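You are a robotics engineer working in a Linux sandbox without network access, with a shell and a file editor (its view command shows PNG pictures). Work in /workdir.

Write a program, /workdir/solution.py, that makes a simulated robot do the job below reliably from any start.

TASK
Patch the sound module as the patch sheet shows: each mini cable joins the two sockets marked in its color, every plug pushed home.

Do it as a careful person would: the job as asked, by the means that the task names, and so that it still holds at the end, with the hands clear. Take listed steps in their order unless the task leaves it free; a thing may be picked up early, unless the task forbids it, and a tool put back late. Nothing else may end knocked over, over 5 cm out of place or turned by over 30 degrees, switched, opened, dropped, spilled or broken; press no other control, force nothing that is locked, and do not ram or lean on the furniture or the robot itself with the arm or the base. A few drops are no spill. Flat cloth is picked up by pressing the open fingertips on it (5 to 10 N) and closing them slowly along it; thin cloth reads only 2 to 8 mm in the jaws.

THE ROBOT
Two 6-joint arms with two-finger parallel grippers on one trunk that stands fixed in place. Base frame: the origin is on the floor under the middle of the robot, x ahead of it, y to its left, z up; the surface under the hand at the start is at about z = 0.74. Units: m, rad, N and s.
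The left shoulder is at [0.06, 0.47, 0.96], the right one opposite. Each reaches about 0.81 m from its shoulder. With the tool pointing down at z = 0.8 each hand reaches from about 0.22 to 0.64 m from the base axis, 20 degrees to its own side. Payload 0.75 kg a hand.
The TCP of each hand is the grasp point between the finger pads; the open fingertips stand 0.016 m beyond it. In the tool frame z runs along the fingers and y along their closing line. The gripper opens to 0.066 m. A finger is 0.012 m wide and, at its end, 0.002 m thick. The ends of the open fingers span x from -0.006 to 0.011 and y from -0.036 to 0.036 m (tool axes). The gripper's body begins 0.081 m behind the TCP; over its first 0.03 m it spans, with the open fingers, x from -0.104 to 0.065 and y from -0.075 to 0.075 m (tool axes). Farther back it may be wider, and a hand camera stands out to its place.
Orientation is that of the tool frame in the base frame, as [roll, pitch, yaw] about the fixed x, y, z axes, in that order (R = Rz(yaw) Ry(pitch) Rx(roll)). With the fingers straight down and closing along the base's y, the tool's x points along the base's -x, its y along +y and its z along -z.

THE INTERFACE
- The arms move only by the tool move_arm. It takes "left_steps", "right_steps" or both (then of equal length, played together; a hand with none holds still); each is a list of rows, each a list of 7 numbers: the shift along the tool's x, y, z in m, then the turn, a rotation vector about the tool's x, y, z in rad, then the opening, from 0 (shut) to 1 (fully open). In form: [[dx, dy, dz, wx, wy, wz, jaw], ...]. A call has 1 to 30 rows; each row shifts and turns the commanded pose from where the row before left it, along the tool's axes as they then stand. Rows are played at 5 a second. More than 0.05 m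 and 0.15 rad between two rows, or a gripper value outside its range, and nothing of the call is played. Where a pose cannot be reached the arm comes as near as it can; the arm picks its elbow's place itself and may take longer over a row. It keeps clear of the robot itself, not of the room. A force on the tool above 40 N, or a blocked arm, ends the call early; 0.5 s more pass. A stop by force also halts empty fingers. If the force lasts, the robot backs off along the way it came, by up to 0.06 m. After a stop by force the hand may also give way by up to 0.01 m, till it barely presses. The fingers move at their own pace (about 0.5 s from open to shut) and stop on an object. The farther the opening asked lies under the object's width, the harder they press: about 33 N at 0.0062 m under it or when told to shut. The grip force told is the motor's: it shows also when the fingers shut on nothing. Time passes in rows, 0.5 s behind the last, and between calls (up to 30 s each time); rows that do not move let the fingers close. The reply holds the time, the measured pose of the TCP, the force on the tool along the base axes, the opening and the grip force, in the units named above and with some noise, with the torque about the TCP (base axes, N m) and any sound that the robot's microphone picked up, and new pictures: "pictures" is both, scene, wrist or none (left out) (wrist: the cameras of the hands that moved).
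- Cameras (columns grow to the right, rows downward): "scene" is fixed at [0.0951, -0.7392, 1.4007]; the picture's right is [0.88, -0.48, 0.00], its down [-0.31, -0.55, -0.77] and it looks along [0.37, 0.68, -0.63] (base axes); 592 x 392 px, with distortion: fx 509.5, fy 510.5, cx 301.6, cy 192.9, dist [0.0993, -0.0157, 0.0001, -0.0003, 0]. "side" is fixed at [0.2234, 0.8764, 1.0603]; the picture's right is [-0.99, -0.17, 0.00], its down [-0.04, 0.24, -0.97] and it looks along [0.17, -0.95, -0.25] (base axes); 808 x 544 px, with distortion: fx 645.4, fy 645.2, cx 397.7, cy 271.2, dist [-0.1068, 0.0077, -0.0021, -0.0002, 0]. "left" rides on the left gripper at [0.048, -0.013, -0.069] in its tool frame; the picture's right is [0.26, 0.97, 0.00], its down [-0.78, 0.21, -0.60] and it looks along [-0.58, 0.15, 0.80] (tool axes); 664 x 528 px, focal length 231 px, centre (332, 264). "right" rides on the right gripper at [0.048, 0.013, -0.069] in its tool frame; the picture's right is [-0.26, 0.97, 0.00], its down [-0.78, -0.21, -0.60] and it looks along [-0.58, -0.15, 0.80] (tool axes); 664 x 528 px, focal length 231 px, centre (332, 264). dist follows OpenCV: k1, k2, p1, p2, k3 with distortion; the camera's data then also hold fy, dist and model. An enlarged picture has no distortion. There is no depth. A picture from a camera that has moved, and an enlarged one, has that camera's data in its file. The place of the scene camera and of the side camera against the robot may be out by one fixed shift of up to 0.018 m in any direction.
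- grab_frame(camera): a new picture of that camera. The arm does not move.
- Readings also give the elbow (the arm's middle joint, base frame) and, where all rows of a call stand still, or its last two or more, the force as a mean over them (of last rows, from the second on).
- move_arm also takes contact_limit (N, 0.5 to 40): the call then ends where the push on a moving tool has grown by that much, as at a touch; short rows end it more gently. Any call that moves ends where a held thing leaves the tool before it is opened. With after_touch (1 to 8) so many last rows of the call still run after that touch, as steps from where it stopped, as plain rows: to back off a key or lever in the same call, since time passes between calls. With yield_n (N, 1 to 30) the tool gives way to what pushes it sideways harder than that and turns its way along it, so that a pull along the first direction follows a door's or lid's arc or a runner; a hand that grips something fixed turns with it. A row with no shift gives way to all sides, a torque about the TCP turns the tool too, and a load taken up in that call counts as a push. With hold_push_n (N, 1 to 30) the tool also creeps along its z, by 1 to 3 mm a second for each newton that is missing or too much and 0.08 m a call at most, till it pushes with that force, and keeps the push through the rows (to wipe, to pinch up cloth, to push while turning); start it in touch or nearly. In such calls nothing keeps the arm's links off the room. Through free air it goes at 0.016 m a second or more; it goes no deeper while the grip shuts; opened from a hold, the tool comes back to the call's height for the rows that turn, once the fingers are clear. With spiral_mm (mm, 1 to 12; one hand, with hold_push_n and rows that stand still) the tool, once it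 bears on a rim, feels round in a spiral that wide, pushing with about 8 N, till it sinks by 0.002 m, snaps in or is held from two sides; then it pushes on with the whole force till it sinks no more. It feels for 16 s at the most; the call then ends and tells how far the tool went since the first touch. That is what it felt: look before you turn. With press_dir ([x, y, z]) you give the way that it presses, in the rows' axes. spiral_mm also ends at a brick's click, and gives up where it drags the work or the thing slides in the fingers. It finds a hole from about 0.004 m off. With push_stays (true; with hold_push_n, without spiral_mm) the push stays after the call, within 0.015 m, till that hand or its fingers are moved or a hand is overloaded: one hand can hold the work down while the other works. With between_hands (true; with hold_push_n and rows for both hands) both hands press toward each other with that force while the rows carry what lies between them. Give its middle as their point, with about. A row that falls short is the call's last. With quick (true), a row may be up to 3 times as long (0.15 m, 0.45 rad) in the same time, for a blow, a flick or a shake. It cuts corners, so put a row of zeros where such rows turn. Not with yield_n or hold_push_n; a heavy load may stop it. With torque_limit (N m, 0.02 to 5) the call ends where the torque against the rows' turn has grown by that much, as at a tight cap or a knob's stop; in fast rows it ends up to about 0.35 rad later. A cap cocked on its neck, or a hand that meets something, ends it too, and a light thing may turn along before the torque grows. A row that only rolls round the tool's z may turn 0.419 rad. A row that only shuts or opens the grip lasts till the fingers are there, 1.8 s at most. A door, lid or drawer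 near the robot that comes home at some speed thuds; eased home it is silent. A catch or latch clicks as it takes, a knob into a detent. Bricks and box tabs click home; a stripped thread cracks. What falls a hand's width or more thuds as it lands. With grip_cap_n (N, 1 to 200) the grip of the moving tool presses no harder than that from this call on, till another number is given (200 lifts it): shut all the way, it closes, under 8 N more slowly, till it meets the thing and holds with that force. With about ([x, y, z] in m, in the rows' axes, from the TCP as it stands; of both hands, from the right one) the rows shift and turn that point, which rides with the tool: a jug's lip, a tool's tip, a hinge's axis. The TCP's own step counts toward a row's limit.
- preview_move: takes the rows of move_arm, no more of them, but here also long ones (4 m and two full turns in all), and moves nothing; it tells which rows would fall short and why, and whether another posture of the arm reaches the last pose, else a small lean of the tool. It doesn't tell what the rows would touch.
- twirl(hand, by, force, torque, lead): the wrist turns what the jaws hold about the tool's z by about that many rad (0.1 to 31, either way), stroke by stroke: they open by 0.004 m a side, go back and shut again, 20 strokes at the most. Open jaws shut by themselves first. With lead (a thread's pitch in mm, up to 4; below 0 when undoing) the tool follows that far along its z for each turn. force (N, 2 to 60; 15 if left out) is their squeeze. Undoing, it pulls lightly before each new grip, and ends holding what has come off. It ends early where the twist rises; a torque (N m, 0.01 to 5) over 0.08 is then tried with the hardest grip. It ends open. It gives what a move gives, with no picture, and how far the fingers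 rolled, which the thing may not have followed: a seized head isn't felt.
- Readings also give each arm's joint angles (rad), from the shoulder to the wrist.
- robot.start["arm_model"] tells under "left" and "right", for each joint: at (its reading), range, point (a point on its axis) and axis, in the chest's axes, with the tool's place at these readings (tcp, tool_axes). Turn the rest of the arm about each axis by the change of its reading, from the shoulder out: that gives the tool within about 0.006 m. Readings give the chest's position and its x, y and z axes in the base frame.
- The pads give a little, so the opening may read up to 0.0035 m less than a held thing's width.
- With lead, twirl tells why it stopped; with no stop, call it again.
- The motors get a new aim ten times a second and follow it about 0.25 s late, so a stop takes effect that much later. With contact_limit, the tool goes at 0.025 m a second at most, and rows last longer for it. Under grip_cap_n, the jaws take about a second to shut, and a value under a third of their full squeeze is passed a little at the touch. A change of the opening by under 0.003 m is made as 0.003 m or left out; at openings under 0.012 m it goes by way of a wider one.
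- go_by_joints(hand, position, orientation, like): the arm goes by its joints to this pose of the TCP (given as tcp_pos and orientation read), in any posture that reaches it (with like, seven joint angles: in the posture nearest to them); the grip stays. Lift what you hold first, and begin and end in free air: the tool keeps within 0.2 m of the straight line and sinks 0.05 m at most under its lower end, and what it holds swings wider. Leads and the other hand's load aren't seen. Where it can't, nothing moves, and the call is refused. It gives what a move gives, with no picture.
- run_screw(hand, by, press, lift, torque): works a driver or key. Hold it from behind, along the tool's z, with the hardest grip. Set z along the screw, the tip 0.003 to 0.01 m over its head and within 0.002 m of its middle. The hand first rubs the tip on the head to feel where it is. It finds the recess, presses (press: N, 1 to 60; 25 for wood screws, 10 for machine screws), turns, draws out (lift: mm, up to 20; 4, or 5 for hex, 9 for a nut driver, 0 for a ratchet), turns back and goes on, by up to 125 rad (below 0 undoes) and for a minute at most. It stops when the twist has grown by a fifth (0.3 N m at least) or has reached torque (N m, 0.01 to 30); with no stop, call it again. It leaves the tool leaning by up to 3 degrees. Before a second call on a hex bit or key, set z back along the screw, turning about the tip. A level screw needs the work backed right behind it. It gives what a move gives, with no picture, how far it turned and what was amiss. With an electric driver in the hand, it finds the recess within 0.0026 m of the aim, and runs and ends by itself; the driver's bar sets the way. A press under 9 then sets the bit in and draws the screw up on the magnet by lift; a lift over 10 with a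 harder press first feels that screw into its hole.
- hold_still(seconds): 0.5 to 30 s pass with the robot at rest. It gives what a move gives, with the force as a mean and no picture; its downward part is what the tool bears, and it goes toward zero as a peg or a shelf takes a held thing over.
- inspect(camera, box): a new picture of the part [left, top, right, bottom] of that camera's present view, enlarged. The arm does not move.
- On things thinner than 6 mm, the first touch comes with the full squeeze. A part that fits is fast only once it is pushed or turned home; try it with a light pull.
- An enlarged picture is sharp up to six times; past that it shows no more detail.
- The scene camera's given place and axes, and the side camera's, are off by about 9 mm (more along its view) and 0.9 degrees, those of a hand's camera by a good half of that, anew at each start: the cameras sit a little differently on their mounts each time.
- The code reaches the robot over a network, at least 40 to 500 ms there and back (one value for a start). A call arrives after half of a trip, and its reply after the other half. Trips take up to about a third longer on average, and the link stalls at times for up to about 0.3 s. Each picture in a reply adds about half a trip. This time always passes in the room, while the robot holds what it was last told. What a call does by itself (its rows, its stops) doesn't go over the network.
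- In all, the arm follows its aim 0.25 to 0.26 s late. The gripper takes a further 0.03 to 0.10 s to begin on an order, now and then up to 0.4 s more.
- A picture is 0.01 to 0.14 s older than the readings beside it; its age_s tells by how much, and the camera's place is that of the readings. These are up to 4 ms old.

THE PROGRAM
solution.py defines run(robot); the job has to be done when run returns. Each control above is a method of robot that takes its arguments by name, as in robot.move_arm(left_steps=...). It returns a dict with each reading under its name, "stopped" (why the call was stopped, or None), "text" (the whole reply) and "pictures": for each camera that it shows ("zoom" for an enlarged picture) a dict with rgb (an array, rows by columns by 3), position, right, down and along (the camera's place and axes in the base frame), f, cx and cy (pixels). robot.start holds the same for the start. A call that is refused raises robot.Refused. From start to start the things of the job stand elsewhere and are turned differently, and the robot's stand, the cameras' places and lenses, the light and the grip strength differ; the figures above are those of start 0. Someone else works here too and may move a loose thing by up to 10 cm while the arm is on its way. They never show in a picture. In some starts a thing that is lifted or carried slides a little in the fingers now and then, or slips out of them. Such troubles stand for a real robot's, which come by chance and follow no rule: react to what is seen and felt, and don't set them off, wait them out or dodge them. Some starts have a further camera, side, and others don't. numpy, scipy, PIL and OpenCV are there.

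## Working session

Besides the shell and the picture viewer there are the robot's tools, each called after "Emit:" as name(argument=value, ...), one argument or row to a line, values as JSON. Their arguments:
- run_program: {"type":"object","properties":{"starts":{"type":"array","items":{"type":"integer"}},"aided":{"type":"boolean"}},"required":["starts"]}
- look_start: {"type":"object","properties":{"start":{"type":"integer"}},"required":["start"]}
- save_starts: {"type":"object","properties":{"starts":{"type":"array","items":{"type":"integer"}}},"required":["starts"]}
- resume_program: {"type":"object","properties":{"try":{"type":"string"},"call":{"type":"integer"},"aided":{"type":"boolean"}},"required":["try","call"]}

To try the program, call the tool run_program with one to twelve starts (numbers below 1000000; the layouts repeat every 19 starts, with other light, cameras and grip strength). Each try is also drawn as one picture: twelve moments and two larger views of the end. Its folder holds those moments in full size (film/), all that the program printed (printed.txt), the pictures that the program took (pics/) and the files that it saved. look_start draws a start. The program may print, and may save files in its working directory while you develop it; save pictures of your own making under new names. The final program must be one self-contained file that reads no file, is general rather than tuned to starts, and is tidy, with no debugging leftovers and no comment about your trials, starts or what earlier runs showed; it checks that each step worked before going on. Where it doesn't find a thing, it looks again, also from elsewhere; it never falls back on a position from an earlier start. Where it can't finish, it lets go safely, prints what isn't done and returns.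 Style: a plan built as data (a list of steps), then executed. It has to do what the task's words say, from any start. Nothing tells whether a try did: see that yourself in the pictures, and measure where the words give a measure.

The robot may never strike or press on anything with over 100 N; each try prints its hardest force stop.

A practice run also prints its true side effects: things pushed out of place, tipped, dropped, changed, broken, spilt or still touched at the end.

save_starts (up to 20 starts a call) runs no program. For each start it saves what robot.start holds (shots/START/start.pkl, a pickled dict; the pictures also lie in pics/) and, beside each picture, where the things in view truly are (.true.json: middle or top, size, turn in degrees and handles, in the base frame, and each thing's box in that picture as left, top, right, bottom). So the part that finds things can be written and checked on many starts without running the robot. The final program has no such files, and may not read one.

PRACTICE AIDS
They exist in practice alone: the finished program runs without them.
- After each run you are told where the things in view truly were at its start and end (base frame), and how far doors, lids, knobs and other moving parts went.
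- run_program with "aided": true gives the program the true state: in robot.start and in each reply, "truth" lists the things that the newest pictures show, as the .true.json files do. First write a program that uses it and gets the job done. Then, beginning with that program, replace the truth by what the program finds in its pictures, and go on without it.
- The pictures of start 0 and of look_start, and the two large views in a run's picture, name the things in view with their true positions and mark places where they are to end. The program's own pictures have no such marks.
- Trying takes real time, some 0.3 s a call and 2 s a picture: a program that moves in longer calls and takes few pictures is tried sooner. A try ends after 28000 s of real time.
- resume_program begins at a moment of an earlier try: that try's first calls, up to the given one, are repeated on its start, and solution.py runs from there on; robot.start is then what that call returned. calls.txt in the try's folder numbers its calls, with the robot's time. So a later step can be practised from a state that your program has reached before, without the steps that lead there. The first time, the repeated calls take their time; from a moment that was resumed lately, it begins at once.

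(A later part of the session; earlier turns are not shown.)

View /workdir/v/a.png

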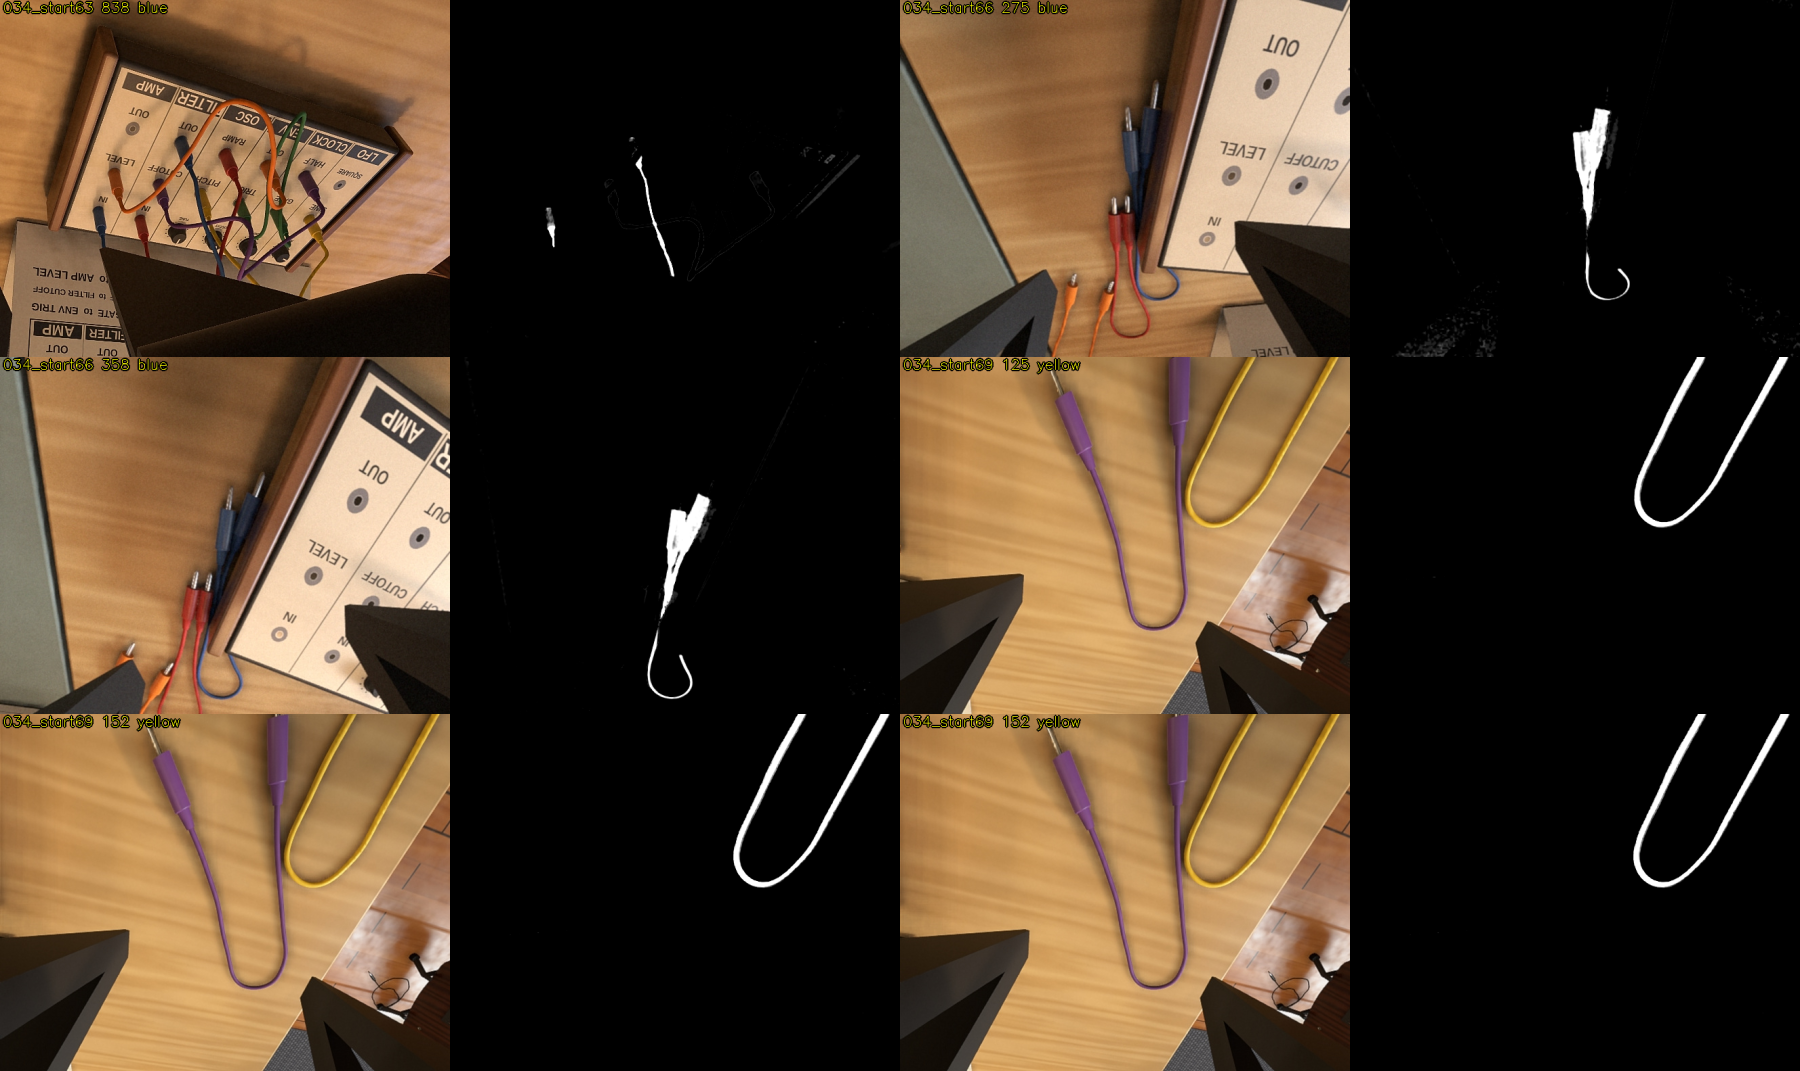

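```bash
cd /workdir; ls; wc -l src/*.py; cat build.py
```

```text
build.py
dev
exp
pics
runs
shots
solution.py
src
src_023
src_024
src_025
src_026
src_028
src_029
src_030
src_031
src_032
src_033
src_034
src_old
start0
v
   100 src/a_geometry.py
   124 src/b_arm.py
    82 src/c_picture.py
   197 src/d_board.py
   209 src/e_plug.py
    77 src/f_world.py
   238 src/g_rig.py
   130 src/h_survey.py
   526 src/i_hold.py
   459 src/j_socket.py
    92 src/k_job.py
     7 src/l_run.py
  2241 total
import sys,glob
parts=sorted(glob.glob('/workdir/src/[a-z]_*.py'))
code=''.join(open(p).read() for p in parts)
open('/workdir/exp/core.py','w').write(code)
if len(sys.argv)>1:
    if sys.argv[1]=='final': code=''.join(l for l in code.splitlines(True) if '# DEV' not in l)
    else: code+='\n\n'+open('/workdir/dev/hook.py').read()+open(sys.argv[1]).read()
    compile(code,'solution.py','exec')
    open('/workdir/solution.py','w').write(code)
```

```bash
cd /workdir; cat src/a_geometry.py src/b_arm.py src/c_picture.py
```

```text
import collections
import contextlib
import functools
import itertools
import re

import cv2
import numpy as np
from scipy.spatial.transform import Rotation

HANDS = ("left", "right")
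OTHER = {"left": "right", "right": "left"}
SIDE = {"left": 1, "right": -1}
X, Y, Z = np.eye(3)
DEG = np.pi / 180


class Trouble(Exception):
    """A step did not have its effect."""


class HeldUp(Trouble):
    """Something kept an arm from its goal."""


# ------------------------------------------------------------------ geometry

def length(v):
    return np.linalg.norm(v, axis=-1)


def unit(v):
    return v / np.maximum(length(v), 1e-12)[..., None]


def frame(rotation=np.eye(3), position=(0, 0, 0)):
    """A 4 x 4 pose, or a stack of them."""
    stack = np.broadcast_shapes(np.shape(rotation)[:-2], np.shape(position)[:-1])
    pose = np.zeros(stack + (4, 4))
    pose[..., :3, :3], pose[..., :3, 3], pose[..., 3, 3] = rotation, position, 1
    return pose


def shift(vector):
    return frame(position=vector)


def inverse(pose):
    return np.linalg.inv(pose)


def carry(pose, points):
    """Points given in a frame, expressed in that frame's parent."""
    return np.asarray(points) @ pose[:3, :3].T + pose[:3, 3]


def rotation(vector):
    vector = np.asarray(vector, float)
    matrices = Rotation.from_rotvec(vector.reshape(-1, 3)).as_matrix()
    return matrices.reshape(vector.shape + (3,))


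def about(axis, angle):
    return rotation(np.multiply.outer(angle, axis))


def rotation_vector(pose):
    return Rotation.from_matrix(pose[..., :3, :3]).as_rotvec()


def aligning(a, b):
    """The smallest rotation that takes direction a to direction b."""
    normal = np.cross(a, b) + 1e-9 * X
    return rotation(unit(normal) * np.arctan2(length(normal), np.dot(a, b)))


def blend(a, b, parts):
    """Poses at the given parts of the straight way from pose a to pose b."""
    turn = np.multiply.outer(parts, rotation_vector(inverse(a) @ b))
    way = np.multiply.outer(parts, b[:3, 3] - a[:3, 3])
    return frame(a[:3, :3] @ rotation(turn), a[:3, 3] + way)


def attitude(heading, pitch, roll=0.0):
    """Tool axes: fingers raised from straight down by pitch, toward heading."""
    return about(Z, heading) @ about(Y, np.pi - pitch) @ about(Z, roll)


def combinations(*choices):
    """One flat array for each list of choices, covering all their combinations."""
    return [grid.ravel() for grid in np.meshgrid(*choices, indexing="ij")]


def retracted(pose, distance):
    return pose @ shift(-distance * Z)


def level(direction):
    return unit(direction * (1, 1, 0))


# ---------------------------------------------------------------------- arms

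UPPER_ARM, FOREARM, HAND = np.hypot(0.3, 0.06), 0.3, 0.2
ELBOW_OFFSET = np.arctan2(0.06, 0.3)
# Working ranges: the elbow and the wrist stay bent, away from their singularities.
JOINT_LOW = np.array([-2.6, -1.5, ELBOW_OFFSET + 0.3, -2.95, 0.25, -2.95])
JOINT_HIGH = np.array([2.6, 1.17, 2.9, 2.95, 2.1, 2.95])
# How far friction lets each joint rest behind its command, and how that grows with each metre of reach.
JOINT_PLAY = np.array([0.0025, 0.0085, 0.0075, 0.003, 0.004, 0.003])
LOAD_PLAY = np.array([0, 0.023, 0, 0, 0, 0])
JOINT_STIFFNESS = np.array([160, 215, 440, 52, 110, 50])
SHOULDER, WRIST = np.array([0, 1, 0, 0, 0, 0]), np.array([0, 0, 0, 1, 1, 1])
FULL_OPENING = 0.066
FINGER_END, FINGER_MIDDLE = 0.016, 0.0045
BODY_SPHERES = 10


def hand_spheres(side, opening):
    """Spheres (x, y, z, radius) that cover a hand, in its tool frame: first its body, then its fingers."""
    spheres = [(0, 0, -0.14, 0.04), (0, 0, -0.19, 0.036),
               (0.054, -0.014 * side, -0.078, 0.016), (0.036, -0.013 * side, -0.092, 0.012),
               (-0.087, 0, -0.116, 0.026), (-0.05, 0, -0.118, 0.022)]
    spheres += [(0, y, -0.103, 0.027) for y in (-0.052, -0.018, 0.018, 0.052)]
    for z, radius in ((0.012, 0.004), (0.002, 0.007), (-0.012, 0.011), (-0.032, 0.017), (-0.058, 0.023)):
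        aside = opening / 2 + 0.7 * radius - 0.002
        spheres += [(FINGER_MIDDLE, sign * aside, z, radius) for sign in (-1, 1)]
    return np.array(spheres)


class Arm:
    """One arm's kinematics and its latest readings."""

    def __init__(self, name, start):
        self.name, self.side = name, SIDE[name]
        self.shoulder = np.array(start["chest position"]) + (0.06, 0.47 * self.side, 0)
        self.lead, self.looseness = np.zeros(6), np.ones(6)
        self.jaw = 1.0
        self.grip = None
        self.read(start)
        self.lens = Picture(start["pictures"][name])
        self.mount = inverse(self.pose) @ self.lens.pose
        self.home = self.solve(frame(attitude(-0.5 * self.side, 25 * DEG), (0.3, 0.24 * self.side, 1.1)))[0]

    def read(self, reply):
        turn = Rotation.from_euler("xyz", reply[self.name + "_orientation"])
        self.pose = frame(turn.as_matrix(), reply[self.name + "_tcp_pos"])
        self.joints = self.solve(self.pose)[0]
        self.opening = reply[self.name + "_opening"]
        self.force = np.array(reply[self.name + "_wrist_force"])  # DEV

    def links(self, joints):
        """The tool's pose and the elbow's place for joint angles."""
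        q = np.moveaxis(joints, -1, 0)
        waist = about(Z, q[0])
        upper, fore = waist @ about(Y, q[1] + ELBOW_OFFSET), waist @ about(Y, q[1] + q[2])
        tool = fore @ about(Z, q[3]) @ about(Y, q[4]) @ about(Z, q[5])
        elbow = self.shoulder + UPPER_ARM * upper[..., 2]
        return frame(tool, elbow + FOREARM * fore[..., 2] + HAND * tool[..., 2]), elbow

    def solve(self, pose):
        """Joint angles for a tool pose, and their least margin (negative: out of reach)."""
        wrist = pose[..., :3, 3] - HAND * pose[..., :3, 2] - self.shoulder
        cosine = (length(wrist) ** 2 - UPPER_ARM ** 2 - FOREARM ** 2) / (2 * UPPER_ARM * FOREARM)
        bend = np.arccos(np.clip(cosine, -1, 1))
        waist = np.arctan2(wrist[..., 1], wrist[..., 0])
        lean = (np.arctan2(length(wrist[..., :2]), wrist[..., 2])
                - np.arctan2(FOREARM * np.sin(bend), UPPER_ARM + FOREARM * np.cos(bend)))
        w = about(Y, -lean - bend) @ about(Z, -waist) @ pose[..., :3, :3]
        joints = np.stack([waist, lean - ELBOW_OFFSET, bend + ELBOW_OFFSET,
                           np.arctan2(w[..., 1, 2], w[..., 0, 2]),
                           np.arccos(np.clip(w[..., 2, 2], -1, 1)),
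                           np.arctan2(w[..., 2, 1], -w[..., 2, 0])], -1)
        return joints, np.minimum(joints - JOINT_LOW, JOINT_HIGH - joints).min(-1)

    def spheres(self, joints, opening=None):
        """Centres and radii of spheres that cover the hand and the arm."""
        pose, elbow = self.links(joints)
        hand = hand_spheres(self.side, self.opening if opening is None else opening)
        centres = hand[:, :3] @ np.swapaxes(pose[..., :3, :3], -1, -2) + pose[..., None, :3, 3]
        wrist = pose[..., :3, 3] - HAND * pose[..., :3, 2]
        arm = [wrist + (elbow - wrist) * part for part in (0.2, 0.4, 0.6, 0.8, 1)]
        return np.concatenate([centres, np.stack(arm, -2)], -2), np.r_[hand[:, 3], [0.04] * len(arm)]

    def play(self, joints):
        reach = UPPER_ARM * np.sin(joints[1] + ELBOW_OFFSET) + FOREARM * np.sin(joints[1] + joints[2])
        return (JOINT_PLAY + LOAD_PLAY * reach) * self.looseness

    def aims(self, track):
        """Joint commands for a track, from the present one on: each joint is led by its play."""
        aims, lead = [self.joints + self.lead], self.lead
        for before, joints in zip([self.joints, *track], track):
            lead = np.clip(lead + 10 * (joints - before), -self.play(joints), self.play(joints))
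            aims.append(joints + lead)
        return np.array(aims)

    def follow(self, before, aims):
        """Tell from where a free move has ended how far each joint's command now leads it."""
        errors, play, joints = np.linspace(-0.05, 0.05, 101)[:, None], self.play(self.joints), before
        moved, leads = self.joints - before, (aims[0] - before, aims[-1] - self.joints)
        if 0.004 < abs(moved[1]) < 0.3 and leads[0][1] * np.sign(moved[1]) < -0.8 * play[1] and leads[1][1] * moved[1] > 0:
            # The shoulder has turned back, which shows how much play it has.
            ratio = abs(leads[1] - leads[0])[1] / (2 * play[1])
            self.looseness[1] = np.clip(self.looseness[1] * np.clip(ratio, 0.7, 1.3) ** 0.3, 0.7, 1.2)
        for aim in aims:
            joints = np.clip(joints, aim + errors - play, aim + errors + play)
        best = ((abs(joints - self.joints) - 0.002).clip(0) + 0.3 * abs(errors)).argmin(0)
        self.lead = aims[-1] + errors[best, 0] - self.joints

    def slopes(self, point):
        """How a point of the tool, given in its frame, moves with each joint: one row a joint."""
        places = self.links(self.joints + 1e-6 * np.eye(7, 6))[0][:, :3] @ (*point, 1)
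        return (places[:6] - places[6]) / 1e-6

    def give(self, force):
        """How far the joints give way when the tool exerts a force."""
        return self.slopes((0, 0, 0)) @ force / JOINT_STIFFNESS

    def steps(self, track):
        """Shifts and turns, in the tool's axes, from each pose of a joint track to the next."""
        poses = self.links(track)[0]
        steps = inverse(poses[:-1]) @ poses[1:]
        return np.c_[steps[:, :3, 3], rotation_vector(steps)]


# ------------------------------------------------------------------ pictures

# Colours as (log red/green, log blue/green).
COLOURS = {"green": (-0.29, -0.42), "yellow": (0.28, -1.12), "red": (1.0, -0.26),
           "purple": (0.38, 0.35), "blue": (-0.15, 0.19), "orange": (0.7, -0.9)}
BACKGROUND = [(0.04, -0.05), (0.12, -0.22), (0.26, -0.48), (0.38, -0.62), (0.47, -0.5), (0.3, -0.25), (0, -0.25)]


def sample(image, pixels):
    """The image's values at pixel positions of any array shape."""
    shape = pixels.shape[:-1]
    grid = np.clip(pixels, -1e4, 1e4).astype(np.float32).reshape(-1, shape[-1], 2)
    values = cv2.remap(image, grid[..., 0], grid[..., 1], cv2.INTER_LINEAR, borderMode=cv2.BORDER_REPLICATE)
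    return values.reshape(shape + image.shape[2:])


def blur(image, sigma):
    return cv2.GaussianBlur(image.astype(np.float32), (0, 0), sigma)


def peaks(scores, offsets):
    """For each row of scores: the offset of its peak, between samples, and the peak's height."""
    k = np.clip(scores.argmax(1), 1, len(offsets) - 2)
    before, top, after = (scores[np.arange(len(k)), k + i] for i in (-1, 0, 1))
    part = np.clip(0.5 * (before - after) / np.minimum(before - 2 * top + after, -1e-9), -1, 1)
    return offsets[k] + part * (offsets[1] - offsets[0]), top


def colour_tables():
    """For each colour, a table from chroma (50 cells a unit, 0 in the middle) to likeness, 0 to 1."""
    chroma = np.stack(np.meshgrid(*[np.arange(-100, 101) / 50] * 2), -1)[:, :, None]
    gaps = {name: length(chroma - np.outer((0.8, 1, 1.2), colour)).min(2) for name, colour in COLOURS.items()}
    background = length(chroma - BACKGROUND).min(2)
    rivals = {name: np.min([background] + [gaps[other] for other in gaps if other != name], 0) for name in gaps}
    return {name: np.clip(0.5 + 1.1 * (rivals[name] - gaps[name]) / (rivals[name] + gaps[name]), 0, 1).astype(np.float32)
            for name in gaps}


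COLOUR_TABLES = colour_tables()


class Picture:
    """A hand camera's picture, with its pinhole model and its pose in the base frame."""

    def __init__(self, data):
        self.rgb, self.focus = data["rgb"], data["f"]
        self.centre = np.array([data["cx"], data["cy"]]) - 0.5
        self.size = np.array(self.rgb.shape[1::-1])
        axes = Rotation.from_matrix(np.transpose([data["right"], data["down"], data["along"]]))
        self.pose = frame(axes.as_matrix(), data["position"])
        self.smooth = blur(self.rgb, 0.8) + 12
        self.level = 0.5 * (self.smooth.min(2) + self.smooth.mean(2))
        self.hidden = np.zeros(self.level.shape, np.uint8)

    def pixel(self, points):
        return points[..., :2] / np.maximum(points[..., 2:], 1e-4) * self.focus + self.centre

    def ray(self, pixels):
        slope = (pixels - self.centre) / self.focus
        return unit(np.concatenate([slope, np.ones_like(slope[..., :1])], -1))

    def slope(self, points, across):
        """How far points move across the picture, in given directions, per metre of their shift."""
        depth = points[:, 2:]
        return np.c_[across, -(across * points[:, :2]).sum(1, keepdims=True) / depth] * self.focus / depth

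    def shows(self, pixels, border=1):
        return ((pixels >= border) & (pixels <= self.size - 1 - border)).all(-1)

    def hide(self, corners):
        """Mark what lies behind the hull of these points as hidden."""
        cv2.fillConvexPoly(self.hidden, cv2.convexHull(self.pixel(corners).round().astype(np.int32)), 1)

    def clear(self, pixels):
        return sample(self.hidden, pixels) == 0

    def likeness(self, colour):
        """How much each pixel looks like this colour, from 0 to 1."""
        chroma = np.log(self.smooth[..., ::2] / self.smooth[..., 1:2])
        return sample(COLOUR_TABLES[colour], 100 + 50 * chroma)
```

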